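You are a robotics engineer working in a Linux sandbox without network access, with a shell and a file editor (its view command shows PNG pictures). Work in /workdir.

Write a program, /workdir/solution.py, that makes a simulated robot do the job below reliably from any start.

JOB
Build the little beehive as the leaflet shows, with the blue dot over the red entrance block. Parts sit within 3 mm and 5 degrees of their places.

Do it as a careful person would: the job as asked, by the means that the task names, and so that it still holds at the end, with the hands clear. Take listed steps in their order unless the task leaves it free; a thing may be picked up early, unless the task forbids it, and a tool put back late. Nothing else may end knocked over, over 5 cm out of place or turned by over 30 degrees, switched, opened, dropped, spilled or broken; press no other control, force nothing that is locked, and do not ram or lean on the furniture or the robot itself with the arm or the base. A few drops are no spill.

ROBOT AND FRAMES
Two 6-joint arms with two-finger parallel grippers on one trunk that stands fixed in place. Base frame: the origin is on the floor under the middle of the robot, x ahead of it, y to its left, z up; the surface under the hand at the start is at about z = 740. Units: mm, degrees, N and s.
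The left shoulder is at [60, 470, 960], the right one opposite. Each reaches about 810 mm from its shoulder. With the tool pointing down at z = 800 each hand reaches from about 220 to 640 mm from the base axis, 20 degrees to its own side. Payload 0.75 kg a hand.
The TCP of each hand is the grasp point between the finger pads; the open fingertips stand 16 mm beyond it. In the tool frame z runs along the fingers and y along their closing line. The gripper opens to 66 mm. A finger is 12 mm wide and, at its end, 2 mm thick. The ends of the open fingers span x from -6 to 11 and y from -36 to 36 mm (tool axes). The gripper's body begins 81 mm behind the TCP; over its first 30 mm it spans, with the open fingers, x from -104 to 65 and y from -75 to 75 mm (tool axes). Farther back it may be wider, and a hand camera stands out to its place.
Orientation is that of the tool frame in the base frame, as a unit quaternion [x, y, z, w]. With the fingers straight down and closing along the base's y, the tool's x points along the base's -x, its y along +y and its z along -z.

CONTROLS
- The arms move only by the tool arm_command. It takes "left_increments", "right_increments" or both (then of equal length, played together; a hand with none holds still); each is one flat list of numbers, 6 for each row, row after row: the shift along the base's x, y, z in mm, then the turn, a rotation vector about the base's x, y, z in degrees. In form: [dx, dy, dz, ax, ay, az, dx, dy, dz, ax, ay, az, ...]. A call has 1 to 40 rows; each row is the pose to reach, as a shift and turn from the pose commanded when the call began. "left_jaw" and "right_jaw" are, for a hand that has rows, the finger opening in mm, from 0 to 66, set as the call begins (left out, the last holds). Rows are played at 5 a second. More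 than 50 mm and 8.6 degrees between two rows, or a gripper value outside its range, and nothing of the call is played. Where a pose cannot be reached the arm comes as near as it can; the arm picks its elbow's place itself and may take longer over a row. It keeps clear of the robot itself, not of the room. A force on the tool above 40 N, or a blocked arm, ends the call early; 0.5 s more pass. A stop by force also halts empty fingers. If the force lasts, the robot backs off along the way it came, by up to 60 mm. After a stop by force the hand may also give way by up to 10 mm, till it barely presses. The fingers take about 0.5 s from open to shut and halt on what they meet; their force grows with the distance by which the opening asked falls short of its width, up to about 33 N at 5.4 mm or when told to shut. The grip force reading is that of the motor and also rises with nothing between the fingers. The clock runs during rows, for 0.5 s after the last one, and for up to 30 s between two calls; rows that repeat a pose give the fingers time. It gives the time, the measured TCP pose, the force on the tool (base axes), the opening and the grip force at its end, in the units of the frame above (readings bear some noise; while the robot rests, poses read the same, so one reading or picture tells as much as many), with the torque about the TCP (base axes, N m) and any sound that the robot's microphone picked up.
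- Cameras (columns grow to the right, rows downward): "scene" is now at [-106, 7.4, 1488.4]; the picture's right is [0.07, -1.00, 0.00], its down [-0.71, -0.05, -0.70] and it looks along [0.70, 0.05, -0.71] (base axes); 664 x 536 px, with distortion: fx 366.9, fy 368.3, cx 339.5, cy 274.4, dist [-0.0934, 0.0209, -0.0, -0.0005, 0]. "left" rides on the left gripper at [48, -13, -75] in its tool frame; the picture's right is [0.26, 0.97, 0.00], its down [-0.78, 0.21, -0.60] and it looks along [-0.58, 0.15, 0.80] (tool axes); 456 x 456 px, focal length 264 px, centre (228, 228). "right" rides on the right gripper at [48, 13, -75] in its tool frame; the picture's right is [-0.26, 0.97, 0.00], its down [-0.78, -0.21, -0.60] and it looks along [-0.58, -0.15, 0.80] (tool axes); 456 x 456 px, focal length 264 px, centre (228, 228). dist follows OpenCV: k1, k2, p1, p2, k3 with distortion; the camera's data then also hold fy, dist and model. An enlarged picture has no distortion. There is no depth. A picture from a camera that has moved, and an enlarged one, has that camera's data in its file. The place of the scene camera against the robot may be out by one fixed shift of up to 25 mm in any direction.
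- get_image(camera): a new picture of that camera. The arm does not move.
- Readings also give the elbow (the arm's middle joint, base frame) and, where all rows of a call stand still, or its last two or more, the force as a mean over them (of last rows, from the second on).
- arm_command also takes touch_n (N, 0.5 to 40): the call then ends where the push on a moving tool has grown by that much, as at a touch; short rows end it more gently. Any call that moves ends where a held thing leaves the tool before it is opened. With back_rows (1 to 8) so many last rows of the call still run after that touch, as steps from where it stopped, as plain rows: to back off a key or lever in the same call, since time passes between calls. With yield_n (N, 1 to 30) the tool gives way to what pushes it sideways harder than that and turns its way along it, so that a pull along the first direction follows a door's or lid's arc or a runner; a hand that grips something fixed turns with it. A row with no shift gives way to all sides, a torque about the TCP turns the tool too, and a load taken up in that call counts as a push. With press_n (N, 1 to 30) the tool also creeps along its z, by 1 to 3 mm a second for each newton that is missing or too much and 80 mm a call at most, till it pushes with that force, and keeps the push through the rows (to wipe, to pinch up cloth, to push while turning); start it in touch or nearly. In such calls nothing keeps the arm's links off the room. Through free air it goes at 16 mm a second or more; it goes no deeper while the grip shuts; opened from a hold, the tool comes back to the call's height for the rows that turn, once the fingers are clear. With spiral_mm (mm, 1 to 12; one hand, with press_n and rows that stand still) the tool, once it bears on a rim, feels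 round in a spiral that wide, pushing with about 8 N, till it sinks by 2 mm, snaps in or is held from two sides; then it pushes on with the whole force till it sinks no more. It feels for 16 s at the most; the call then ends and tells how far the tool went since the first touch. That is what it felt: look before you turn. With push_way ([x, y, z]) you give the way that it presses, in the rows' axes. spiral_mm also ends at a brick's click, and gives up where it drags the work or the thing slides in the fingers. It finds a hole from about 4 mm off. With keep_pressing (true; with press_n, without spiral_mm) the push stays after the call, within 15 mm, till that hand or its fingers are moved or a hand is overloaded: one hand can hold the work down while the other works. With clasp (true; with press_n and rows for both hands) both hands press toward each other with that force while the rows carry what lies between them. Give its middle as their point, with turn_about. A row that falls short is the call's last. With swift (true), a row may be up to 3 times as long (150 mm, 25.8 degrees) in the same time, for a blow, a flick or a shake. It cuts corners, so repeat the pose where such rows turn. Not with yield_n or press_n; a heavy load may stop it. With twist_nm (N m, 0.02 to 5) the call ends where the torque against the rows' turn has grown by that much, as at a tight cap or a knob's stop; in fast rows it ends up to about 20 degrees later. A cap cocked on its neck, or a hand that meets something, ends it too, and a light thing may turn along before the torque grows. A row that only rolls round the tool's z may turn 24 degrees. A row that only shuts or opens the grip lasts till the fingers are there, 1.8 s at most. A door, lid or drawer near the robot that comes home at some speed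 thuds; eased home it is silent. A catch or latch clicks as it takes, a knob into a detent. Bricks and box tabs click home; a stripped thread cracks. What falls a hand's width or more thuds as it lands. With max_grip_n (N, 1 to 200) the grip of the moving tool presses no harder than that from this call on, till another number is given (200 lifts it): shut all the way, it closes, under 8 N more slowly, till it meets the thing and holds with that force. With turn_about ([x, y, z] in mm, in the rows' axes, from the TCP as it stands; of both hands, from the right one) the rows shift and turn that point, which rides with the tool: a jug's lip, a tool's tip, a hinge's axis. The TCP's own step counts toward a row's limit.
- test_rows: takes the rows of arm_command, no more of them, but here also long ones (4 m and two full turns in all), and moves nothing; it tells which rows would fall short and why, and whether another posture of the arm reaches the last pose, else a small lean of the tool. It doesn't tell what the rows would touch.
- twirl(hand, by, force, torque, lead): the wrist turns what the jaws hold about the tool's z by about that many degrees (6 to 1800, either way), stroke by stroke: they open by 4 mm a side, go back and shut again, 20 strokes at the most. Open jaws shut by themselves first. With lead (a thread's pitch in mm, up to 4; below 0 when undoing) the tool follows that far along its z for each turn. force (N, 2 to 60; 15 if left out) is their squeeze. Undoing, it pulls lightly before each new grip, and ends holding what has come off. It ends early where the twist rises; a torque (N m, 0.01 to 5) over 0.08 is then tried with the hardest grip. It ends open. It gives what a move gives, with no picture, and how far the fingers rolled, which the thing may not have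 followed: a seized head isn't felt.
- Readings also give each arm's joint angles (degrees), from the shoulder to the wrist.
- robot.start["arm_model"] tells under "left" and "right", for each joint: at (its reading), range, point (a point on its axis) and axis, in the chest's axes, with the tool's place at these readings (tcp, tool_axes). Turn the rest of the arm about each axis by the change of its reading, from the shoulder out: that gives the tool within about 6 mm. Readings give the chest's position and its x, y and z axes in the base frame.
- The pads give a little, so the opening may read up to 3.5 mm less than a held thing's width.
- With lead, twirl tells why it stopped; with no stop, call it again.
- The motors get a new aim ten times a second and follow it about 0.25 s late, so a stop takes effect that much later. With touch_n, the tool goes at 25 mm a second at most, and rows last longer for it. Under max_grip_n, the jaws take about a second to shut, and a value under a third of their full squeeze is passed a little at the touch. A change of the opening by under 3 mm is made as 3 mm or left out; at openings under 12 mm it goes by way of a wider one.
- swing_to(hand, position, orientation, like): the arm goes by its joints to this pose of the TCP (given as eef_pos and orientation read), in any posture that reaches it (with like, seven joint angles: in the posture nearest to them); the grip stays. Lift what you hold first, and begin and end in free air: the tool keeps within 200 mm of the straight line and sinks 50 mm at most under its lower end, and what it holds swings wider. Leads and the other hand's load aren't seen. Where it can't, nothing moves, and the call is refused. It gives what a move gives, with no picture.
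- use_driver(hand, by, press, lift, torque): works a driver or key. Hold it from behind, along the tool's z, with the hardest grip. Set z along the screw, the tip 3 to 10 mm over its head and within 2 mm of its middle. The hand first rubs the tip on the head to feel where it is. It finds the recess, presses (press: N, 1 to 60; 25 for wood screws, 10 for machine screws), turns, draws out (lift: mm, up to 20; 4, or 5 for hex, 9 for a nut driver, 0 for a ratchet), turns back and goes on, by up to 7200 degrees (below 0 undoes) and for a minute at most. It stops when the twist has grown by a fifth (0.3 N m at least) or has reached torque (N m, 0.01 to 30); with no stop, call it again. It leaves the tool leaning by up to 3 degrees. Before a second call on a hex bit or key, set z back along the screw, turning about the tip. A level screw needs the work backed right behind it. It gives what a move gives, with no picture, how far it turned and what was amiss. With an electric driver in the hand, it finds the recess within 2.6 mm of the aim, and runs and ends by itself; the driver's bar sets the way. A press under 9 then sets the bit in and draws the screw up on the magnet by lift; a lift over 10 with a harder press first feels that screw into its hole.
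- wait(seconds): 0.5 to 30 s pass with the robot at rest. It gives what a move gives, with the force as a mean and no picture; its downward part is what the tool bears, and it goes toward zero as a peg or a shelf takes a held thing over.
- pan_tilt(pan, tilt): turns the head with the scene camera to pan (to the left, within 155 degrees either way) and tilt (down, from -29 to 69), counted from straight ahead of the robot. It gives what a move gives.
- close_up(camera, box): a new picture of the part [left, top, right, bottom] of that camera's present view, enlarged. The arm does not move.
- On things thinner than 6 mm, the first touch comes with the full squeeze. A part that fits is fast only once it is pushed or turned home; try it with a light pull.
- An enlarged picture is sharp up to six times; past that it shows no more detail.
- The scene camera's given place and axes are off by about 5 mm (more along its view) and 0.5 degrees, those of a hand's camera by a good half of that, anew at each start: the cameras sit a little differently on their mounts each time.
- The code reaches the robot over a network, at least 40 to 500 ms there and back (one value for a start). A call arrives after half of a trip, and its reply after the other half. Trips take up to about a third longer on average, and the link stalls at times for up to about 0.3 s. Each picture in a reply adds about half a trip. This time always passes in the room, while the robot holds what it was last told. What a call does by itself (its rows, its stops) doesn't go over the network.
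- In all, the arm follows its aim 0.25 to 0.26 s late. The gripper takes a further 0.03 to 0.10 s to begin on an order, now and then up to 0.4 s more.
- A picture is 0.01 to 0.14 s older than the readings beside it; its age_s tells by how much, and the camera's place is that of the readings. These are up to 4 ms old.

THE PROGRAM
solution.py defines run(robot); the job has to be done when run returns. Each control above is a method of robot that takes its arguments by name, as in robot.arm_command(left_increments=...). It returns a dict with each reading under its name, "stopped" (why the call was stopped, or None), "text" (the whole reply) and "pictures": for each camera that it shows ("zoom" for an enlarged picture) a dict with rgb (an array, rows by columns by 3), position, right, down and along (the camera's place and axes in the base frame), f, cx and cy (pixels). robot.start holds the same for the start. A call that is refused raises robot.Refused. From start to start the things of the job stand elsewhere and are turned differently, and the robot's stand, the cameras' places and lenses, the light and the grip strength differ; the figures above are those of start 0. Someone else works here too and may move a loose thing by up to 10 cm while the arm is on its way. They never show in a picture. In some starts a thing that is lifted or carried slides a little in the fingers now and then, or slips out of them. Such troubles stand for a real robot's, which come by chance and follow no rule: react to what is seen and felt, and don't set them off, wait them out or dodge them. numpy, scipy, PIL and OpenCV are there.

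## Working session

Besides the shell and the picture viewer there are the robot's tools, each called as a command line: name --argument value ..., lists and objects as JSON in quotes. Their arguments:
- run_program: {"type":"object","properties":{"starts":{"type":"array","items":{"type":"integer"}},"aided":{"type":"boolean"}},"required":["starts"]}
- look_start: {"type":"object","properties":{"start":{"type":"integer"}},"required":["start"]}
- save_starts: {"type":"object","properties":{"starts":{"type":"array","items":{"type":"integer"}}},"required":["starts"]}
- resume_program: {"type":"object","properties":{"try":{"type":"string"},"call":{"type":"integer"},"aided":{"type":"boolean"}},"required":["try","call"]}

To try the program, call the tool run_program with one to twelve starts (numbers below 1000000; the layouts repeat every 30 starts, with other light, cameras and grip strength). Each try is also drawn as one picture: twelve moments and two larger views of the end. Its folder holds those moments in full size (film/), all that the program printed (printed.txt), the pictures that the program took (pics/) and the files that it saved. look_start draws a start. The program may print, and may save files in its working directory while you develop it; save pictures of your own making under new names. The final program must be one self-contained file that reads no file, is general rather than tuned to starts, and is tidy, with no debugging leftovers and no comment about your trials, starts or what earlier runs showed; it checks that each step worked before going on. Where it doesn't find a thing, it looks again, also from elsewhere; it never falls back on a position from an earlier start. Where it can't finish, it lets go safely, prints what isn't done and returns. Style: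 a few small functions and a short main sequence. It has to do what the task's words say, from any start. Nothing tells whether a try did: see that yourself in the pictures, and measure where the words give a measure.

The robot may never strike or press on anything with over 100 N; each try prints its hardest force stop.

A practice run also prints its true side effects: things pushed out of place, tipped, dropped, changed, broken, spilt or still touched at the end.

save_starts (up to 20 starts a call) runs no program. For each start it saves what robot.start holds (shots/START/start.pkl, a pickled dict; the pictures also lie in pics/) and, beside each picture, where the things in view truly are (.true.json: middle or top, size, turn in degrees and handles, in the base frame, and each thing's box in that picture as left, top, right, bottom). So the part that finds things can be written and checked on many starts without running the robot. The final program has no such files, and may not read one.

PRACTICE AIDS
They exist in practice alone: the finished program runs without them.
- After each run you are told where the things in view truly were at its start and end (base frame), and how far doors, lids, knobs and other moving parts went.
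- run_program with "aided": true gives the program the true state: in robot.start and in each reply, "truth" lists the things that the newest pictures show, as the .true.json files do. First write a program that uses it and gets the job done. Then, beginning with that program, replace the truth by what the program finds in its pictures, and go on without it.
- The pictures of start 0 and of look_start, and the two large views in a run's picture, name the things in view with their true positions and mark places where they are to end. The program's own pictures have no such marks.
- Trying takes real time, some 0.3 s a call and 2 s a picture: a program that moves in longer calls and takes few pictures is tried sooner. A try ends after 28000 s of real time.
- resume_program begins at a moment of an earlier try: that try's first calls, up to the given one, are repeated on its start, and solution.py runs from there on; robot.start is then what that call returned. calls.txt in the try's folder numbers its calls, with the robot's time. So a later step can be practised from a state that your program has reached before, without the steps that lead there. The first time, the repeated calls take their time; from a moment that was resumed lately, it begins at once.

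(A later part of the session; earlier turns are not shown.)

```bash
cd /workdir && ls && wc -l src/* && cat build.sh
```

```text
ba_cams.pkl
build.sh
col.py
dev.py
dev_tail.py
dv.py
fr.py
fr2.py
fr3.py
fr4.py
kin1.pkl
lay.py
lg.sh
mont.py
o1.txt
o2.txt
old
ov.py
pics
runs
shots
solution.py
src
start0
tfind.py
tl.py
tplan.py
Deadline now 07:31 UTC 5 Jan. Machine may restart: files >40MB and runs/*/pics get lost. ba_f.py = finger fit
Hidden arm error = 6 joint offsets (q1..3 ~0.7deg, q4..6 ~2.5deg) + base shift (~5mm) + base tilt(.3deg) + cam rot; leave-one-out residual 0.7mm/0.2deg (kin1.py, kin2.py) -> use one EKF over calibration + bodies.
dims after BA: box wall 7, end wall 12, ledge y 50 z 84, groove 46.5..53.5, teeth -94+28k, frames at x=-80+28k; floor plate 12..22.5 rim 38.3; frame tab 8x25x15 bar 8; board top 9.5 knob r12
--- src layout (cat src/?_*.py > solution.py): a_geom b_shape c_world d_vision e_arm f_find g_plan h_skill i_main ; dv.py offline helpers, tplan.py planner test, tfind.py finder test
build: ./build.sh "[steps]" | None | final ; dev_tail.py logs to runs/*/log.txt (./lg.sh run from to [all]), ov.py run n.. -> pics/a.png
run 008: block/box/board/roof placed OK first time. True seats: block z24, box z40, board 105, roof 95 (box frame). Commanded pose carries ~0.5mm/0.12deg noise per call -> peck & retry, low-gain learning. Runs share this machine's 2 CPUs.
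   92 src/a_geom.py
  165 src/b_shape.py
   77 src/c_world.py
  214 src/d_vision.py
  179 src/e_arm.py
  102 src/f_find.py
  201 src/g_plan.py
  311 src/h_skill.py
   54 src/i_main.py
 1395 total
#!/bin/bash
# build.sh [python list of step indices | None | final]
cd /workdir
cat src/?_*.py > solution.py
if [ "$1" != final ]; then
echo "_ONLY = ${1:-None}" >> solution.py
echo "_TRACED = 'survey calibrate find spot fit_part choose_plan pick close_on hand_over place look_at_seat insert let_go viewpoint travel recover review'" >> solution.py
cat dev_tail.py >> solution.py
fi
python -c "import ast;ast.parse(open('solution.py').read())" && wc -l solution.py
```

```bash
cd /workdir && cat src/a_geom.py src/b_shape.py src/c_world.py
```

```text
"""Builds the little beehive.

Every part has a solid model whose edges are fitted to the pictures of the three cameras. One filter
keeps the places of the parts together with the errors of the arms and cameras. Grasps, hand-overs
and paths are planned in that model, and a part is steered home by its fitted place against the hive.
"""
from collections import namedtuple
from itertools import combinations, product

import cv2
import numpy as np
from scipy.linalg import block_diag
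from scipy.spatial import ConvexHull
from scipy.spatial.transform import Rotation

inv, norm = np.linalg.inv, np.linalg.norm
RNG = np.random.default_rng(0)
TABLE_Z = 740.0


class Trouble(Exception):
    """A step did not work out."""


# ---------------------------------------------------------------- poses (4 x 4, mm and degrees)

def pose(shift=(0, 0, 0), turn=(0, 0, 0)):
    T = np.eye(4)
    T[:3, :3] = cv2.Rodrigues(np.radians(np.asarray(turn, float)))[0]
    T[:3, 3] = shift
    return T


def move(x=0, y=0, z=0):
    return pose((x, y, z))


def rx(angle):
    return pose(turn=(angle, 0, 0))


def ry(angle):
    return pose(turn=(0, angle, 0))


def rz(angle):
    return pose(turn=(0, 0, angle))


def apply(T, points):
    return np.asarray(points, float) @ T[:3, :3].T + T[:3, 3]


def twist(T):
    """Shift and rotation vector of a pose."""
    return np.r_[T[:3, 3], Rotation.from_matrix(T[:3, :3]).as_rotvec(degrees=True)]


def adjoint(T):
    """Turns a small motion in the frame T into the same motion in the outer frame."""
    A = np.zeros((6, 6))
    A[:3, :3] = A[3:, 3:] = T[:3, :3]
    A[:3, 3:] = np.radians(np.cross(T[:3, 3], T[:3, :3].T).T)
    return A


def apart(A, B, distance, angle):
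    """How far two poses are apart, in units of this distance or this angle, whichever gives more."""
    t = twist(inv(A) @ B)
    return max(norm(t[:3]) / distance, norm(t[3:]) / angle)


def between(A, B, share):
    t = twist(inv(A) @ B) * share
    return A @ pose(t[:3], t[3:])


def eased(length):
    """Shares of a way of this many steps, with a gentle start and end."""
    t = np.linspace(0, 1, int(1.4 * length) + 2)[1:]
    return t - 0.06 * np.sin(2 * np.pi * t)


def unit(v):
    return v / np.maximum(norm(v, axis=-1, keepdims=True), 1e-9)


def tool(point, heading, tilt):
    """A hand that points down, has its camera toward `heading` and leans its fingers that way by `tilt`."""
    return move(*point) @ rz(heading) @ ry(-tilt) @ rx(180)


# ---------------------------------------------------------------- solid models

TABLE, WOOD, WHITE, RED, BLUE, GREEN, GREY, COMB, ROBOT = range(9)
COLOURS = np.log([(136, 108, 86), (233, 185, 132), (228, 216, 204), (187, 76, 66), (75, 113, 165),
                  (105, 135, 110), (113, 108, 102), (140, 108, 53), (69, 68, 69)])


class Shape:
    """A union of convex solids, each given as (material, corner points)."""

    def __init__(self, solids):
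        faces, ends, sides, count = [], [], [], 0
        for _, points in solids:
            planes = ConvexHull(points).equations
            on = np.abs(points @ planes[:, :3].T + planes[:, 3]) < 1e-3
            first = np.unique(on, axis=1, return_index=True)[1]
            planes, on = planes[first], on[:, first]
            faces.append(planes)
            for i, j in combinations(range(len(points)), 2):
                if (on[i] & on[j]).sum() == 2:
                    ends.append((count + i, count + j))
                    sides.append(planes[on[i] & on[j], :3])
            count += len(points)
        most = max(map(len, faces))
        self.planes = np.array([np.resize(f, (most, 4)) for f in faces], np.float32)
        self.materials = np.array([m for m, _ in solids])
        self.centres = np.array([(p.min(0) + p.max(0)) / 2 for _, p in solids])
        self.radii = np.array([norm(p.max(0) - p.min(0)) / 2 for _, p in solids])
        self.corners, self.ends = np.vstack([p for _, p in solids]), np.array(ends)
        self.edges, self.sides = self.corners[self.ends], np.array(sides)
        self.low, self.high = self.corners.min(0), self.corners.max(0)
        self.middle, self.radius = (self.low + self.high) / 2, norm(self.high - self.low) / 2
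        self.points = np.vstack([self.corners, self.outline(np.clip(self.radius / 10, 4, 10))[0]])

    def cast(self, origin, rays):
        """Distance, surface normal and material where each ray first meets the shape."""
        distance, normal = np.full(len(rays), np.inf), np.zeros((len(rays), 3))
        material = np.zeros(len(rays), int)
        centres = self.centres - origin
        ray, solid = np.nonzero((rays @ centres.T) ** 2 > (centres ** 2).sum(1) - self.radii ** 2)
        planes = self.planes[solid]
        slope = np.einsum('nfk,nk->nf', planes[..., :3], rays[ray].astype(np.float32)) + 1e-9
        t = -(self.planes[..., :3] @ origin + self.planes[..., 3])[solid] / slope
        enter = np.where(slope < 0, t, -np.inf)
        near = enter.max(1)
        hit = np.flatnonzero((near < np.where(slope > 0, t, np.inf).min(1)) & (near > 0))
        hit = hit[np.argsort(-near[hit])]
        distance[ray[hit]] = near[hit]
        normal[ray[hit]] = planes[hit, enter[hit].argmax(1), :3]
        material[ray[hit]] = self.materials[solid[hit]]
        return distance, normal, material

    def clearance(self, points):
        """A lower bound for the distance of each point from the shape."""
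        flat = self.planes.reshape(-1, 4)
        heights = points.astype(np.float32) @ flat[:, :3].T + flat[:, 3]
        return heights.reshape(len(points), *self.planes.shape[:2]).max(2).min(1)

    def outline(self, step):
        """Points along all edges, and the edge that each lies on."""
        counts = np.ceil(norm(self.edges[:, 1] - self.edges[:, 0], axis=1) / step).astype(int)
        edge = np.repeat(np.arange(len(counts)), counts)
        share = (np.arange(len(edge)) - np.repeat(np.cumsum(counts) - counts, counts) + 0.5) / counts[edge]
        start, end = self.edges[edge, 0], self.edges[edge, 1]
        return start + share[:, None] * (end - start), edge


def cuboid(material, xs, ys, zs):
    """A single number stands for the span from minus to plus that number."""
    spans = [(-s, s) if np.isscalar(s) else s for s in (xs, ys, zs)]
    return material, np.array(list(product(*spans)), float)


def prism(material, axis, span, profile):
    """A profile in the other two axes, drawn out over a span along the given axis."""
    return material, np.array([np.insert(np.array(p, float), axis, s) for s in span for p in profile])


def mirrored(axis, *solids):
    flip = np.where(np.arange(3) == axis, -1, 1)
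    return list(solids) + [(material, points * flip) for material, points in solids]


def circle(radius, count, height=0):
    return [(radius * np.cos(a), height + radius * np.sin(a)) for a in np.arange(count) * 2 * np.pi / count]


def corner_guide(axis, at, span):
    return [prism(GREY, 1 - axis, span, [(at, 23.6), (at + 1, 23.6), (at, 46), (at + 1, 46)]),
            prism(GREY, 1 - axis, span, [(at, 46), (at + 1, 46), (at + 4.4, 52.6), (at + 5.4, 51.8)])]


def tooth(x):
    end = min(x + 2.8, 46.5)
    return prism(WOOD, 1, (50.1, 57.8), [(x - 2.8, 84.2), (end, 84.2), (x - 2.8, 87.5), (end, 87.5), (x, 92)])


FINGER = [(ROBOT, np.array([*product((-1.5, 8.4), (0, 1.65), [16]), (19.5, 6.05, -41.4), (20.7, 25.4, -42.4),
                            (-26.9, 6.76, -58.4), (-16.4, 27, -58.4)]))]
KNUCKLE = [cuboid(ROBOT, (-30, 28), (5, 27), (-62, -45)), cuboid(ROBOT, (-26, 23), (7, 32), (-81, -62))]

SHAPES = {name: Shape(solids) for name, solids in {
    'floor': [cuboid(WOOD, 116, (-95, 74), (12.5, 23.6)), cuboid(WOOD, 107, (50.1, 65), (23.6, 39.4)),
              *[prism(WOOD, 0, (-29, 29), [(y - 2.8, 23.6), (y + 2.8, 23.6), (y, 26.6)]) for y in (-68.6, -46.4)],
              *mirrored(0, cuboid(WOOD, (31, 107), (-65, -50.1), (23.6, 39.4)),
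                        cuboid(WOOD, (95.1, 107), 50.1, (23.6, 39.4)),
                        *mirrored(1, *corner_guide(0, 107.6, (41, 65.6)), *corner_guide(1, 65.6, (83, 107.6))))],
    'block': [cuboid(RED, 30, 7.5, (8, 15.5)), *mirrored(0, cuboid(RED, (10, 30), 7.5, (0, 8)))],
    'box': [*mirrored(0, cuboid(WHITE, (95, 107), 57.8, (0, 110))), prism(BLUE, 1, (-65.4, -65), circle(21.7, 12, 45.3)),
            *mirrored(1, cuboid(WHITE, 107, (57.8, 65), (0, 110)), cuboid(WOOD, (-95, 46.5), (50.1, 57.8), (0, 84.2)),
                      cuboid(WOOD, (53.5, 95), (50.1, 57.8), (0, 84.2)), *map(tooth, range(-94, 47, 28)))],
    'screen': [cuboid(GREY, 2.5, 57, (16, 123)), cuboid(GREY, 2.5, 49, (0, 16)), cuboid(WHITE, 2.6, 45.3, (25.5, 108.4))],
    'feeder': [*mirrored(0, cuboid(BLUE, (15, 18), 48, (0, 114))), *mirrored(1, cuboid(BLUE, 15, (45, 48), (0, 114))),
               cuboid(BLUE, 15, 2, (0, 114)), cuboid(BLUE, 15, 45, (0, 3))],
    'frame': [cuboid(WOOD, 10, 56.5, (79, 87.2)), cuboid(WOOD, 3.9, 12.7, (87.2, 102)), cuboid(WOOD, 6, 40, (0, 6)),
              *mirrored(1, cuboid(WOOD, 6, (40, 45.7), (0, 79))), cuboid(COMB, 1.5, 40, (6, 79))],
    'board': [cuboid(WOOD, 107, 65, (5, 9.7)), cuboid(WOOD, 80, 40, (0, 5)), prism(WOOD, 2, (9.7, 28), circle(12.1, 12))],
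    'roof': [cuboid(GREEN, 122.5, 8.8, (56, 76)),
             prism(WOOD, 0, (-115, 115), [(-73, 0), (73, 0), (73, 28), (0, 56), (-73, 28)]),
             *mirrored(1, prism(GREEN, 0, (-122.5, 122.5), [(0, 60.3), (83, 28.3), (82, 26), (0, 57.6)]))],
    'rack': [cuboid(GREY, 120, 60, (0, 12)), *[cuboid(GREY, (x + 7, x + 33), 60, (12, 30)) for x in range(-100, 21, 40)],
             *[cuboid(GREY, span, 60, (12, 30)) for span in ((-120, -107), (67, 96.5), (103.5, 120))]],
    'leaflet': [prism(WHITE, 0, (-210, 210), [(-96, 0), (39, 265), (96, 0)])],
    'trunk': [cuboid(ROBOT, (-210, 120), (-1060, 120), (-167, -127))],
    'shoulder': [cuboid(ROBOT, 70, 70, (-127, -45)), cuboid(ROBOT, 25, 50, (-45, 20))],
    'upper arm': [cuboid(ROBOT, 22, 48, (-25, 70)), cuboid(ROBOT, 16, 24, (70, 270)), cuboid(ROBOT, (-20, 82), 46, (270, 322))],
    'forearm': [cuboid(ROBOT, (-15, 75), 46, 20), cuboid(ROBOT, (75, 198), 22, 17)],
    'cuff': [cuboid(ROBOT, (-102, 13), 27, 21), cuboid(ROBOT, (-102, -42), 22, (21, 37))],
    'wrist': [cuboid(ROBOT, (-12, 72), 26, (-18, 38))],
    'palm': [cuboid(ROBOT, (-28, 26), 75, (-104, -81)), cuboid(ROBOT, (-70, 28), 32, (-130, -100)),
             cuboid(ROBOT, (-112, -62), 25, (-150, -88)), cuboid(ROBOT, (40, 65), 26, (-94, -70))],
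    'finger+': FINGER, 'finger-': mirrored(1, *FINGER)[1:], 'knuckle+': KNUCKLE, 'knuckle-': mirrored(1, *KNUCKLE)[2:],
}.items()}


def room(these, those, enough=30.0):
    """The least distance between two lists of (shape, pose), or `enough` where it is more."""
    least = enough
    for (a, A), (b, B) in product(these, those):
        if norm(apply(A, a.middle) - apply(B, b.middle)) < a.radius + b.radius + least:
            for first, second, T in ((a, b, inv(B) @ A), (b, a, inv(A) @ B)):
                p = apply(T, first.points)
                p = p[((p > second.low - max(least, 0)) & (p < second.high + max(least, 0))).all(1)]
                least = min(least, second.clearance(p).min(initial=least))
    return least


def headroom(these):
    """The height of the lowest corner of a list of (shape, pose) over the table."""
    return min(apply(T, shape.corners)[:, 2].min() for shape, T in these) - TABLE_Z


def cast(solids, origin, rays):
    """Distance, normal and material of what each ray meets first in a list of (shape, pose), else of the table."""
    distance = (TABLE_Z - 3 - origin[2]) / np.minimum(rays[:, 2], -1e-3)
    normal, material = np.tile([0., 0., 1.], (len(rays), 1)), np.full(len(rays), TABLE)
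    for shape, T in solids:
        centre = apply(T, shape.middle) - origin
        if ((rays @ centre) ** 2 > centre @ centre - shape.radius ** 2).any():
            d, n, m = shape.cast(apply(inv(T), origin), rays @ T[:3, :3])
            nearer = d < distance
            distance[nearer], normal[nearer], material[nearer] = d[nearer], n[nearer] @ T[:3, :3].T, m[nearer]
    return distance, normal, material


# ---------------------------------------------------------------- what is believed about the room

class Body:
    """Something with a pose, fixed to a parent body or to the room."""

    def __init__(self, name, local, parent):
        self.name, self.shape, self.local, self.parent, self.slot = name, SHAPES.get(name), local, parent, None

    @property
    def pose(self):
        return self.local if self.parent is None else self.parent.pose @ self.local

    @property
    def middle(self):
        return apply(self.pose, self.shape.middle)

    def rides_on(self, other):
        return self is other or (self.parent is not None and self.parent.rides_on(other))


class World:
    """All bodies, and one covariance over the six coordinates of each body whose place is uncertain."""

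    def __init__(self):
        self.solids, self.unsure, self.covariance = [], [], np.zeros((0, 0))

    def add(self, name, local=np.eye(4), parent=None, spread=None):
        body = Body(name, local, parent)
        if body.shape:
            self.solids.append(body)
        if spread is not None:
            body.slot = slice(len(self.covariance), len(self.covariance) + 6)
            self.covariance = block_diag(self.covariance, np.diag(np.square(spread)))
            self.unsure.append(body)
        return body

    def riders(self, body):
        return [b for b in self.solids if b.rides_on(body)]

    def others(self, *bodies):
        """Shape and pose of all that rides on none of these bodies."""
        return [(b.shape, b.pose) for b in self.solids if not any(map(b.rides_on, bodies))]

    def loosen(self, body, spread, frame=None):
        """Allow for a motion of the body; the spread is meant in `frame`, else upright about its middle."""
        A = adjoint(inv(body.pose) @ (move(*body.middle) if frame is None else frame))
        self.covariance[body.slot, body.slot] += A @ np.diag(np.square(spread)) @ A.T

    def put(self, body, T, parent=None):
        """Give the body a new place and forget what was known about the old one."""
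        body.parent, body.local = parent, T if parent is None else inv(parent.pose) @ T
        self.covariance[body.slot] = self.covariance[:, body.slot] = 0

    def fade(self, body, kept, spread):
        """Keep only a share of a body's small error, and let a new one of this spread take its place."""
        body.local = between(np.eye(4), body.local, kept)
        self.covariance[body.slot] *= kept
        self.covariance[:, body.slot] *= kept
        self.loosen(body, np.sqrt(1 - kept ** 2) * np.array(spread), body.pose)

    def motion(self, body):
        """How the body moves in the room with each uncertain coordinate."""
        M = np.zeros((6, len(self.covariance)))
        for link in self.unsure:
            if body.rides_on(link):
                M[:, link.slot] = adjoint(link.pose)
        return M

    def state(self):
        return [b.local for b in self.unsure], self.covariance.copy()

    def restore(self, state, shift=0):
        self.covariance = state[1].copy()
        for body, local, c in zip(self.unsure, state[0], (shift + np.zeros(len(state[1]))).reshape(-1, 6)):
            body.local = local @ pose(c[:3], c[3:])
```

```bash
cd /workdir && cat src/d_vision.py src/e_arm.py
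```

```text
# ---------------------------------------------------------------- fitting models to pictures

class View:
    """A picture together with the camera body that took it."""

    def __init__(self, picture, camera):
        self.rgb, self.camera, self.f = picture['rgb'], camera, picture['f']
        self.centre = np.array([picture['cx'], picture['cy']]) - 0.5
        self.size = np.array(self.rgb.shape[1::-1])
        self.smooth = cv2.GaussianBlur(self.rgb.astype(np.float32) + 20, (0, 0), 0.7)
        self.gradients = {}

    def project(self, points):
        p = apply(inv(self.camera.pose), points)
        depth = np.maximum(p[..., 2], 1)
        return self.centre + self.f * p[..., :2] / depth[..., None], depth

    def rays(self, pixels):
        return unit(np.c_[(pixels - self.centre) / self.f, np.ones(len(pixels))]) @ self.camera.pose[:3, :3].T

    def shows(self, pixels, margin=4):
        return ((pixels > margin) & (pixels < self.size - 1 - margin)).all(-1)

    def gradient(self, scale):
        """Steps of colour to the right and downward at this scale, and their squared size."""
        if scale not in self.gradients:
            image = cv2.GaussianBlur(np.log(self.rgb.astype(np.float32) + 20), (0, 0), scale)
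            gx, gy = (cv2.Sobel(image, -1, k, 1 - k, scale=0.3 * scale) for k in (1, 0))
            self.gradients = {scale: (gx, gy, (gx ** 2 + gy ** 2) @ np.ones(3, np.float32))}
        return self.gradients[scale]


def lookup(image, pixels):
    flat = pixels.reshape(len(pixels), -1, 2).astype(np.float32)
    values = cv2.remap(image, flat, None, cv2.INTER_LINEAR, borderMode=cv2.BORDER_REPLICATE)
    return values.reshape(pixels.shape[:-1] + image.shape[2:])


class Edges:
    """Points on those edges of a body that a view should show, with the change of colour across them."""

    def __init__(self, world, view, body):
        self.view, self.body = view, body
        T, eye, shape = body.pose, view.camera.pose[:3, 3], body.shape
        step = np.clip(7 * norm(body.middle - eye) / view.f, 1.5, 8)
        local, edge = shape.outline(step)
        pixels, depth = view.project(apply(T, local))
        facing = np.einsum('nsk,nk->ns', shape.sides[edge], unit(apply(inv(T), eye) - local))
        crease = np.einsum('nk,nk->n', shape.sides[edge, 0], shape.sides[edge, 1]) < 0.8
        keep = view.shows(pixels) & (depth > 20) & (facing.max(1) > 0) & (crease | (facing.min(1) < 0))
        local, edge, pixels, depth = local[keep], edge[keep], pixels[keep], depth[keep]
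        ahead = local + 0.1 * unit(shape.edges[edge, 1] - shape.edges[edge, 0])
        along = view.project(apply(T, ahead))[0] - pixels
        across = unit(along) @ [[0, 1], [-1, 0]]
        offsets = np.array([0, -1.5, 1.5, -4, 4])[:, None, None]
        rays = view.rays((pixels + offsets * across).reshape(-1, 2))
        distance, normal, material = (a.reshape(5, len(local), *a.shape[1:]) for a in cast(world.others(), eye, rays))
        reach = norm(apply(T, local) - eye, axis=1)
        hidden = distance[0] < reach - 0.7
        if shape.materials[0] != ROBOT:
            hidden |= ((material == ROBOT) & (distance < reach - 4)).any(0)
        flat = (material[1] == material[2]) & ((normal[1] * normal[2]).sum(1) > 0.95)
        keep = ~hidden & ~flat & (norm(along, axis=1) > 0.03 * view.f / depth)
        change = COLOURS[material[2]] - COLOURS[material[1]]
        lit = np.where(change.mean(1) > 0, normal[2, :, 2], normal[1, :, 2]) > 0.6
        hue = change - change.mean(1, keepdims=True)
        sure = lit & (np.abs(change.mean(1)) > 0.4)
        change = np.where(sure[:, None], change, hue * (norm(hue, axis=1, keepdims=True) > 0.38))
        self.local, self.edge, self.across = local[keep], edge[keep], across[keep]
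        self.change = unit(change[keep]).astype(np.float32)
        self.plain = norm(change[keep], axis=1) == 0
        self.faint, self.beside = (material[1] == material[2])[keep], material[3:, keep]
        self.scale = view.f / depth[keep]

    def __len__(self):
        return len(self.local)

    def pixels(self):
        return self.view.project(apply(self.body.pose, self.local))[0]

    def slopes(self, world, root):
        """How the pixels move with each column of `root`, a motion of the uncertain coordinates."""
        camera, points = self.view.camera.pose, apply(self.body.pose, self.local)
        p = apply(inv(camera), points)
        shifting = (np.eye(2, 3) - (p[:, :2] / p[:, 2:])[..., None] * [0, 0, 1]) @ camera[:3, :3].T
        shifting *= self.view.f / p[:, 2, None, None]
        turning = np.radians(np.cross(points[:, None], shifting))
        return np.dstack([shifting, turning]) @ ((world.motion(self.body) - world.motion(self.view.camera)) @ root)

    def strength(self, steps, index=slice(None)):
        """How well steps of colour (point, ..., 3) across the edges agree with the expected ones."""
        spread = (slice(None),) + (None,) * (steps.ndim - 2)
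        signed = np.einsum('n...k,nk->n...', steps, self.change[index])
        return np.where(self.plain[index][spread], np.sqrt(np.einsum('...k,...k', steps, steps)), signed)

    def measure(self, reach):
        """Offset of the most likely edge in the picture from each point, and how clear that edge is."""
        offsets = np.arange(-reach - 2, reach + 2.1, 0.5)
        line = self.pixels()[:, None] + offsets[:, None] * self.across[:, None]
        along = (self.across @ [[0, 1], [-1, 0]])[:, None]
        profile = sum(lookup(self.view.smooth, line + k * along) for k in (-2, 0, 2)) / 3
        s = self.strength((profile[:, 4:] - profile[:, :-4]) / profile.mean(1, keepdims=True))
        peak = (s[:, 1:-1] >= s[:, :-2]) & (s[:, 1:-1] > s[:, 2:])
        clear = np.maximum(s[:, 1:-1], 0) ** 2
        clear = peak * clear / (clear + np.where(self.faint, 0.05, 0.2)[:, None] ** 2)
        best = (clear * np.exp(-0.7 * (offsets[3:-3] / reach) ** 2)).argmax(1)
        row = np.arange(len(best))
        a, b, c = s[row, best], s[row, best + 1], s[row, best + 2]
        fine = np.clip((c - a) / (2 * (2 * b - a - c) + 1e-9), -0.5, 0.5)
        return offsets[3:-3][best] + 0.5 * fine, clear[row, best]


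def agreement(e, index, offsets, stride):
    """How well the picture shows each edge point at each pixel offset, from 0 to 1."""
    image = e.view.gradient(max(1.0, 0.55 * stride))
    where = e.pixels()[index, None, None] + offsets
    gx, gy = lookup(image[0], where), lookup(image[1], where)
    across = e.across[index, None, None].astype(np.float32)
    s = np.maximum(e.strength(gx * across[..., :1] + gy * across[..., 1:], index), 0)
    noise = np.where(e.faint[index], 0.06, 0.25)[:, None, None]
    share = s ** 2 / (lookup(image[2], where) + noise ** 2)
    return np.where(e.view.shows(where, 1), share ** 2, 0.1) * np.where(e.plain[index], 0.6, 1)[:, None, None]


def search(world, edges, root, count=280, half=20):
    """Coarse fit: a swarm of guesses, in units of the columns of `root`, climbs to the best agreement."""
    shares = np.sqrt([len(e) for e in edges])
    grid = np.stack(np.meshgrid(*[np.arange(-half, half + 1)] * 2), -1)
    maps, slopes, weights = [], [], []
    for e, share in zip(edges, shares / shares.sum()):
        index = RNG.permutation(len(e))[:int(share * count) + 1]
        J = e.slopes(world, root)[index]
        stride = np.clip(np.round(2.8 * np.median(norm(J, axis=2).max(1)) / half), 1, 9)
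        maps.append(agreement(e, index, grid * stride, stride))
        slopes.append(J / stride)
        weights.append(np.full(len(index), share / len(index)))
    maps, J, weights = np.vstack(maps).astype(np.float32), np.vstack(slopes), np.hstack(weights)
    _, sizes, ways = np.linalg.svd(J.reshape(2 * len(J), -1) / np.sqrt(len(J)), full_matrices=False)
    telling = sizes >= min(0.5, sizes[0])
    sizes, ways = sizes[telling], ways[telling]
    J = (J @ ways.T).transpose(1, 2, 0).astype(np.float32)
    size = 2 * half + 1

    def score(guesses, field):
        u, v = (np.clip(guesses.astype(np.float32) @ j + half + 0.5, 0, size - 1).astype(np.int32) for j in J)
        return field[np.arange(len(maps)) * size ** 2 + v * size + u] @ weights - 0.006 * (guesses ** 2).sum(1)

    swarm = np.linspace(0, 1, 3000)[:, None] ** 0.2 * 1.3 * RNG.standard_normal((3000, len(sizes)))
    for width, kept in ((3, 60), (2, 30), (1, 12), (0.5, 4)):
        widened = cv2.dilate(maps.reshape(-1, size), np.ones((3, 3) if width > 1 else (1, 1)))
        field = cv2.GaussianBlur(widened, (0, 0), 0.6 * width).ravel()
        values = score(swarm, field)
        order = np.argsort(-values)[:kept]
        swarm, values = swarm[order], values[order]
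        stride = 1 / np.sqrt(len(sizes) * (sizes / width) ** 2 + 9)
        for _ in range(8):
            tries = swarm[:, None] + RNG.standard_normal((kept, 480 // kept, len(sizes))) * stride
            scores = score(tries.reshape(-1, len(sizes)), field).reshape(kept, -1)
            better = scores.max(1) > values
            swarm[better], values[better] = tries[better, scores.argmax(1)[better]], scores.max(1)[better]
    return swarm[values.argmax()] @ ways


def refine(world, edges, root, away, reach):
    """One robust least-squares step onto the picture's edges, and the stiffness of the result."""
    offset, clear = np.hstack([e.measure(reach) for e in edges])
    J = np.vstack([np.einsum('np,npk->nk', e.across, e.slopes(world, root)) for e in edges])
    noise = np.hstack([np.hypot(0.4, 0.25 * e.scale) for e in edges])
    crowd = np.hstack([1 + np.bincount(e.edge)[e.edge] / 2 for e in edges])
    step = np.zeros(len(away))
    for width in (reach / 2, reach / 4, 0, 0):
        miss = (offset - J @ step) / np.maximum(width, 1.5 * noise)
        weight = clear / (1 + miss ** 2) ** 2 / noise ** 2 / crowd
        stiffness = J.T @ (J * weight[:, None]) + np.eye(len(away))
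        step = np.linalg.solve(stiffness, J.T @ (weight * offset) - away)
    return step, stiffness


def edges_of(world, views, bodies):
    found = [Edges(world, view, body) for view in views for body in bodies]
    return [e for e in found if len(e) >= 8]


def support(edges):
    """The share of the edge points that the pictures bear out; faint edges count less."""
    borne, total = 0, 3
    for e in edges:
        offset, clear = e.measure(3)
        weight = np.where(e.faint, 0.3, 1)
        borne += weight @ (clear * np.exp(-0.5 * (offset / np.hypot(0.9, 0.45 * e.scale)) ** 2))
        total += weight.sum()
    return borne / total


def fit(world, views, bodies):
    """Move all that is uncertain so that these bodies match the views. Gives their support."""
    state = world.state()
    variances, ways = np.linalg.eigh(world.covariance)
    root = (ways * np.sqrt(np.abs(variances)))[:, variances > 1e-7]
    away, stiffness = np.zeros(root.shape[1]), np.eye(root.shape[1])
    edges = edges_of(world, views, bodies)
    for scale in (1, 0.3):
        if edges:
            away += scale * search(world, edges, scale * root)
            world.restore(state, root @ away)
            edges = edges_of(world, views, bodies)
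    for reach in (7, 5, 3) if edges else ():
        step, stiffness = refine(world, edges, root, away, reach)
        away += step
        world.restore(state, root @ away)
    world.covariance = root @ inv(stiffness) @ root.T
    return support(edges)


# ---------------------------------------------------------------- cameras and arms

class Camera:
    def __init__(self, robot, name, body):
        self.robot, self.name, self.body = robot, name, body
        self.whole = View(robot.start['pictures'][name], body)
        self.bend = np.array(robot.start['pictures'][name].get('dist', (0, 0))[:2])

    def view(self, points=None, margin=25):
        """A new picture, enlarged to these points; None where they lie outside of it."""
        whole, middle, share = self.whole, self.whole.size / 2, 1
        if points is not None:
            pixels, depth = whole.project(points)
            r2 = np.minimum(((pixels - whole.centre) ** 2).sum(1, keepdims=True) / whole.f ** 2, 2)
            pixels = whole.centre + (pixels - whole.centre) * (1 + self.bend[0] * r2 + self.bend[1] * r2 ** 2)
            seen = whole.shows(pixels) & (depth > 20)
            if not seen.any():
                return None
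            rim = (margin * whole.f / depth)[seen, None]
            low, high = (pixels[seen] - rim).min(0), (pixels[seen] + rim).max(0)
            middle, share = (low + high) / 2, np.clip(((high - low) / whole.size).max(), 1 / 6, 1)
        size = np.round(share * whole.size)
        corner = np.clip(np.round(middle - size / 2), 0, whole.size - size)
        reply = self.robot.close_up(camera=self.name, box=[int(n) for n in (*corner, *corner + size)])
        return View(reply['pictures']['zoom'], self.body)


Link = namedtuple('Link', 'name mount axis limits error')
LINKS = [Link('shoulder', move(), (0, 0, 1), (-150, 150), 1.0), Link('upper arm', move(), (0, 1, 0), (-70, 66), 0.6),
         Link('forearm', move(60, 0, 300) @ ry(-90), (0, 1, 0), (28, 160), 0.7),
         Link('cuff', move(300), (1, 0, 0), (-150, 150), 2.5), Link('wrist', move(), (0, 1, 0), (18, 121), 1.8),
         Link('palm', move(199.8) @ ry(90), (0, 0, 1), (-170, 170), 2.8)]
AXES, LIMITS = np.array([k.axis for k in LINKS]), np.array([k.limits for k in LINKS])
CAMERA_MOUNTS = {'left': pose((48.58, -12.22, -74.89), (-31.136, -23.987, 72.418)),
                 'right': pose((47.95, 13.60, -74.32), (-25.702, -33.395, 100.821))}
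WIDE = 66


def link_poses(base, angles):
    poses = [base]
    for link, turn in zip(LINKS, AXES * angles[:, None]):
        poses.append(poses[-1] @ link.mount @ pose(turn=turn))
    return poses[1:]


def angles_for(base, T):
    """The joint angles that give the tool this pose; the arm is stretched where it is too far."""
    T = inv(base) @ T
    wrist = T[:3, 3] - 199.8 * T[:3, 2]
    span, upper = norm(wrist), np.hypot(60, 300)
    heading, slope = np.degrees([np.arctan2(wrist[1], wrist[0]), np.arcsin(wrist[2] / span)])
    rise, fall = (np.degrees(np.arccos(min(1, (a * a + span * span - b * b) / (2 * a * span))))
                  for a, b in ((upper, 300), (300, upper)))
    second = np.degrees(np.arctan2(300, 60)) - slope - rise
    M = (ry(slope - fall) @ rz(-heading) @ T @ ry(-90))[:3, :3]
    hand = np.arctan2(M[1, 0], -M[2, 0]), np.arccos(np.clip(M[0, 0], -1, 1)), np.arctan2(M[0, 1], M[0, 2])
    return np.r_[heading, second, 90 - second - slope + fall, np.degrees(hand)]


def fingers_at(T, opening):
    return [(SHAPES[name + side], T @ move(y=sign * opening / 2))
            for name in ('finger', 'knuckle') for side, sign in (('+', 1), ('-', -1))]


class Reach:
    """An arm's geometry as it is now believed to be, for trying out postures."""

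    def __init__(self, arm):
        self.arm, self.base, self.rest_error = arm, arm.base.local, arm.hand.local
        self.errors = np.array([twist(inv(link.mount @ pose(turn=turn)) @ body.local)[3:] @ link.axis
                                for link, body, turn in zip(LINKS, arm.links, AXES * arm.angles[:, None])])

    def angles(self, T):
        return angles_for(self.base, T @ inv(self.rest_error)) - self.errors

    def pose(self, angles):
        return link_poses(self.base, angles + self.errors)[-1] @ self.rest_error

    def limbs(self, angles):
        return [(SHAPES[k.name], T) for k, T in zip(LINKS, link_poses(self.base, angles + self.errors))][2:]

    def solids(self, angles):
        T, load = self.pose(angles), self.arm.load
        return self.limbs(angles) + fingers_at(T, self.arm.opening) + ([(load.shape, T @ load.local)] if load else [])

    def strain(self, *poses):
        """How awkward it is to go through these tool poses; infinite where the arm cannot."""
        angles = np.array([self.angles(T) for T in poses])
        spare = np.minimum(angles - LIMITS[:, 0], LIMITS[:, 1] - angles).min(0)
        if spare.min() < 0 or np.ptp(angles, axis=0).max() > 70:
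            return np.inf
        return 2.5 * np.exp(-spare / (10, 5, 14, 15, 9, 5)).sum()


class Arm:
    """One arm. Its joint angles are always meant as the motors read them."""

    def __init__(self, robot, world, name):
        self.robot, self.world, self.name, self.side = robot, world, name, 1 if name == 'left' else -1
        self.nominal = move(60, 470 * self.side, 960)
        self.base = world.add('base', self.nominal, None, (4, 4, 2.5, 0.3, 0.3, 0))
        self.links = []
        for link in LINKS:
            parent = self.links[-1] if self.links else self.base
            self.links.append(world.add(link.name, link.mount, parent, np.r_[0, 0, 0, link.axis] * link.error))
        self.hand = world.add('hand', parent=self.links[-1], spread=np.zeros(6))
        self.fingers = [world.add(name, parent=self.hand) for name in ('finger+', 'finger-', 'knuckle+', 'knuckle-')]
        self.camera = Camera(robot, name, world.add('eye', CAMERA_MOUNTS[name], self.hand, (2, 2, 3.5, 0.3, 0.3, 0.3)))
        self.rest = angles_for(self.nominal, tool((290, 520 * self.side, 1090), 180, 0))
        self.angles, self.command = np.zeros(6), self.rest
        self.sag, self.sag_doubt = np.array([0, -1, -0.55, 0, 0, 0]), 1
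        self.friction = np.array([0.28, 0.62, 0.27, 0.08, 0.05, 0.3])
        self.load, self.held_width = None, 0
        self.read(robot.start)

    def read(self, reply):
        turn = Rotation.from_quat(reply[self.name + '_orientation']).as_rotvec(degrees=True)
        angles = angles_for(self.nominal, pose(reply[self.name + '_eef_pos'], turn))
        for link, turn in zip(self.links, AXES * (angles - self.angles)[:, None]):
            link.local = link.local @ pose(turn=turn)
        self.world.fade(self.hand, np.exp(-norm(angles - self.angles) / 30 - 0.03), (0.5, 0.5, 0.5, 0.17, 0.17, 0.17))
        self.angles, self.opening = angles, reply[self.name + '_opening']
        for finger, (_, T) in zip(self.fingers, fingers_at(np.eye(4), self.opening)):
            finger.local = T

    def swing_to_rest(self):
        T = link_poses(self.nominal, self.rest)[-1]
        like = np.insert(self.rest * np.where([1, 0, 0, 1, 0, 1], -self.side, 1), 2, 0)
        self.command = self.rest
        self.read(self.robot.swing_to(hand=self.name, position=T[:3, 3].tolist(), like=like.tolist(),
                                      orientation=Rotation.from_matrix(T[:3, :3]).as_quat().tolist()))

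    def send(self, commands, **options):
        for first in range(0, len(commands), 40):
            start, rows = link_poses(self.nominal, self.command)[-1], []
            for self.command in commands[first:first + 40]:
                T = link_poses(self.nominal, self.command)[-1]
                rows += [*(T - start)[:3, 3], *twist(T @ inv(start))[3:]]
            reply = self.robot.arm_command(**{self.name + '_increments': np.array(rows).tolist()}, **options)
            self.read(reply)
            if reply['stopped']:
                self.command = self.angles + self.sag
                raise Trouble(f'the {self.name} arm was stopped: {reply["stopped"]}')

    def play(self, path, free=True, **options):
        """Follow a list of joint angles, leading each joint by its sag and its friction, as learnt in free air."""
        start, at, way, commands = self.angles, self.angles, np.zeros(6), []
        for angles in path:
            moves = np.abs(angles - at) > (0.04, 0.05, 0.07, 0.08, 0.08, 0.12)
            way, at = np.where(moves, np.sign(angles - at), way), np.where(moves, angles, at)
            commands.append(angles + self.sag + way * self.friction)
        self.send(commands + commands[-1:], **options)
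        self.sag_doubt += 0.08 + norm(self.angles - start) / 12
        if free:
            late, trust = path[-1] - self.angles, 1 / (1 + self.sag_doubt)
            self.friction = np.clip(self.friction + 0.2 * trust * way * late, 0.02, 0.9)
            self.sag, self.sag_doubt = self.sag + (1 - trust) * late, 1 - trust

    def line(self, T, step=10, free=True):
        reach, start = Reach(self), self.hand.pose
        path = [reach.angles(between(start, T, share)) for share in eased(apart(start, T, step, 2))]
        if np.abs(np.diff([self.angles, *path], axis=0)).max() > 12:
            raise Trouble(f'the {self.name} arm cannot go straight there')
        self.play(path, free)

    def settle(self, T, tolerance=1.1):
        """Go to this tool pose, and again while the arm has come to rest beside it."""
        for _ in range(5):
            if apart(self.hand.pose, T, tolerance, 0.4 * tolerance) > 1:
                self.line(T, 7)

    def grip(self, jaw):
        self.play([self.angles] * 2, False, **{self.name + '_jaw': float(jaw)})
        self.sag_doubt += 1

    def holds(self):
        return self.opening > self.held_width - 2.5
```

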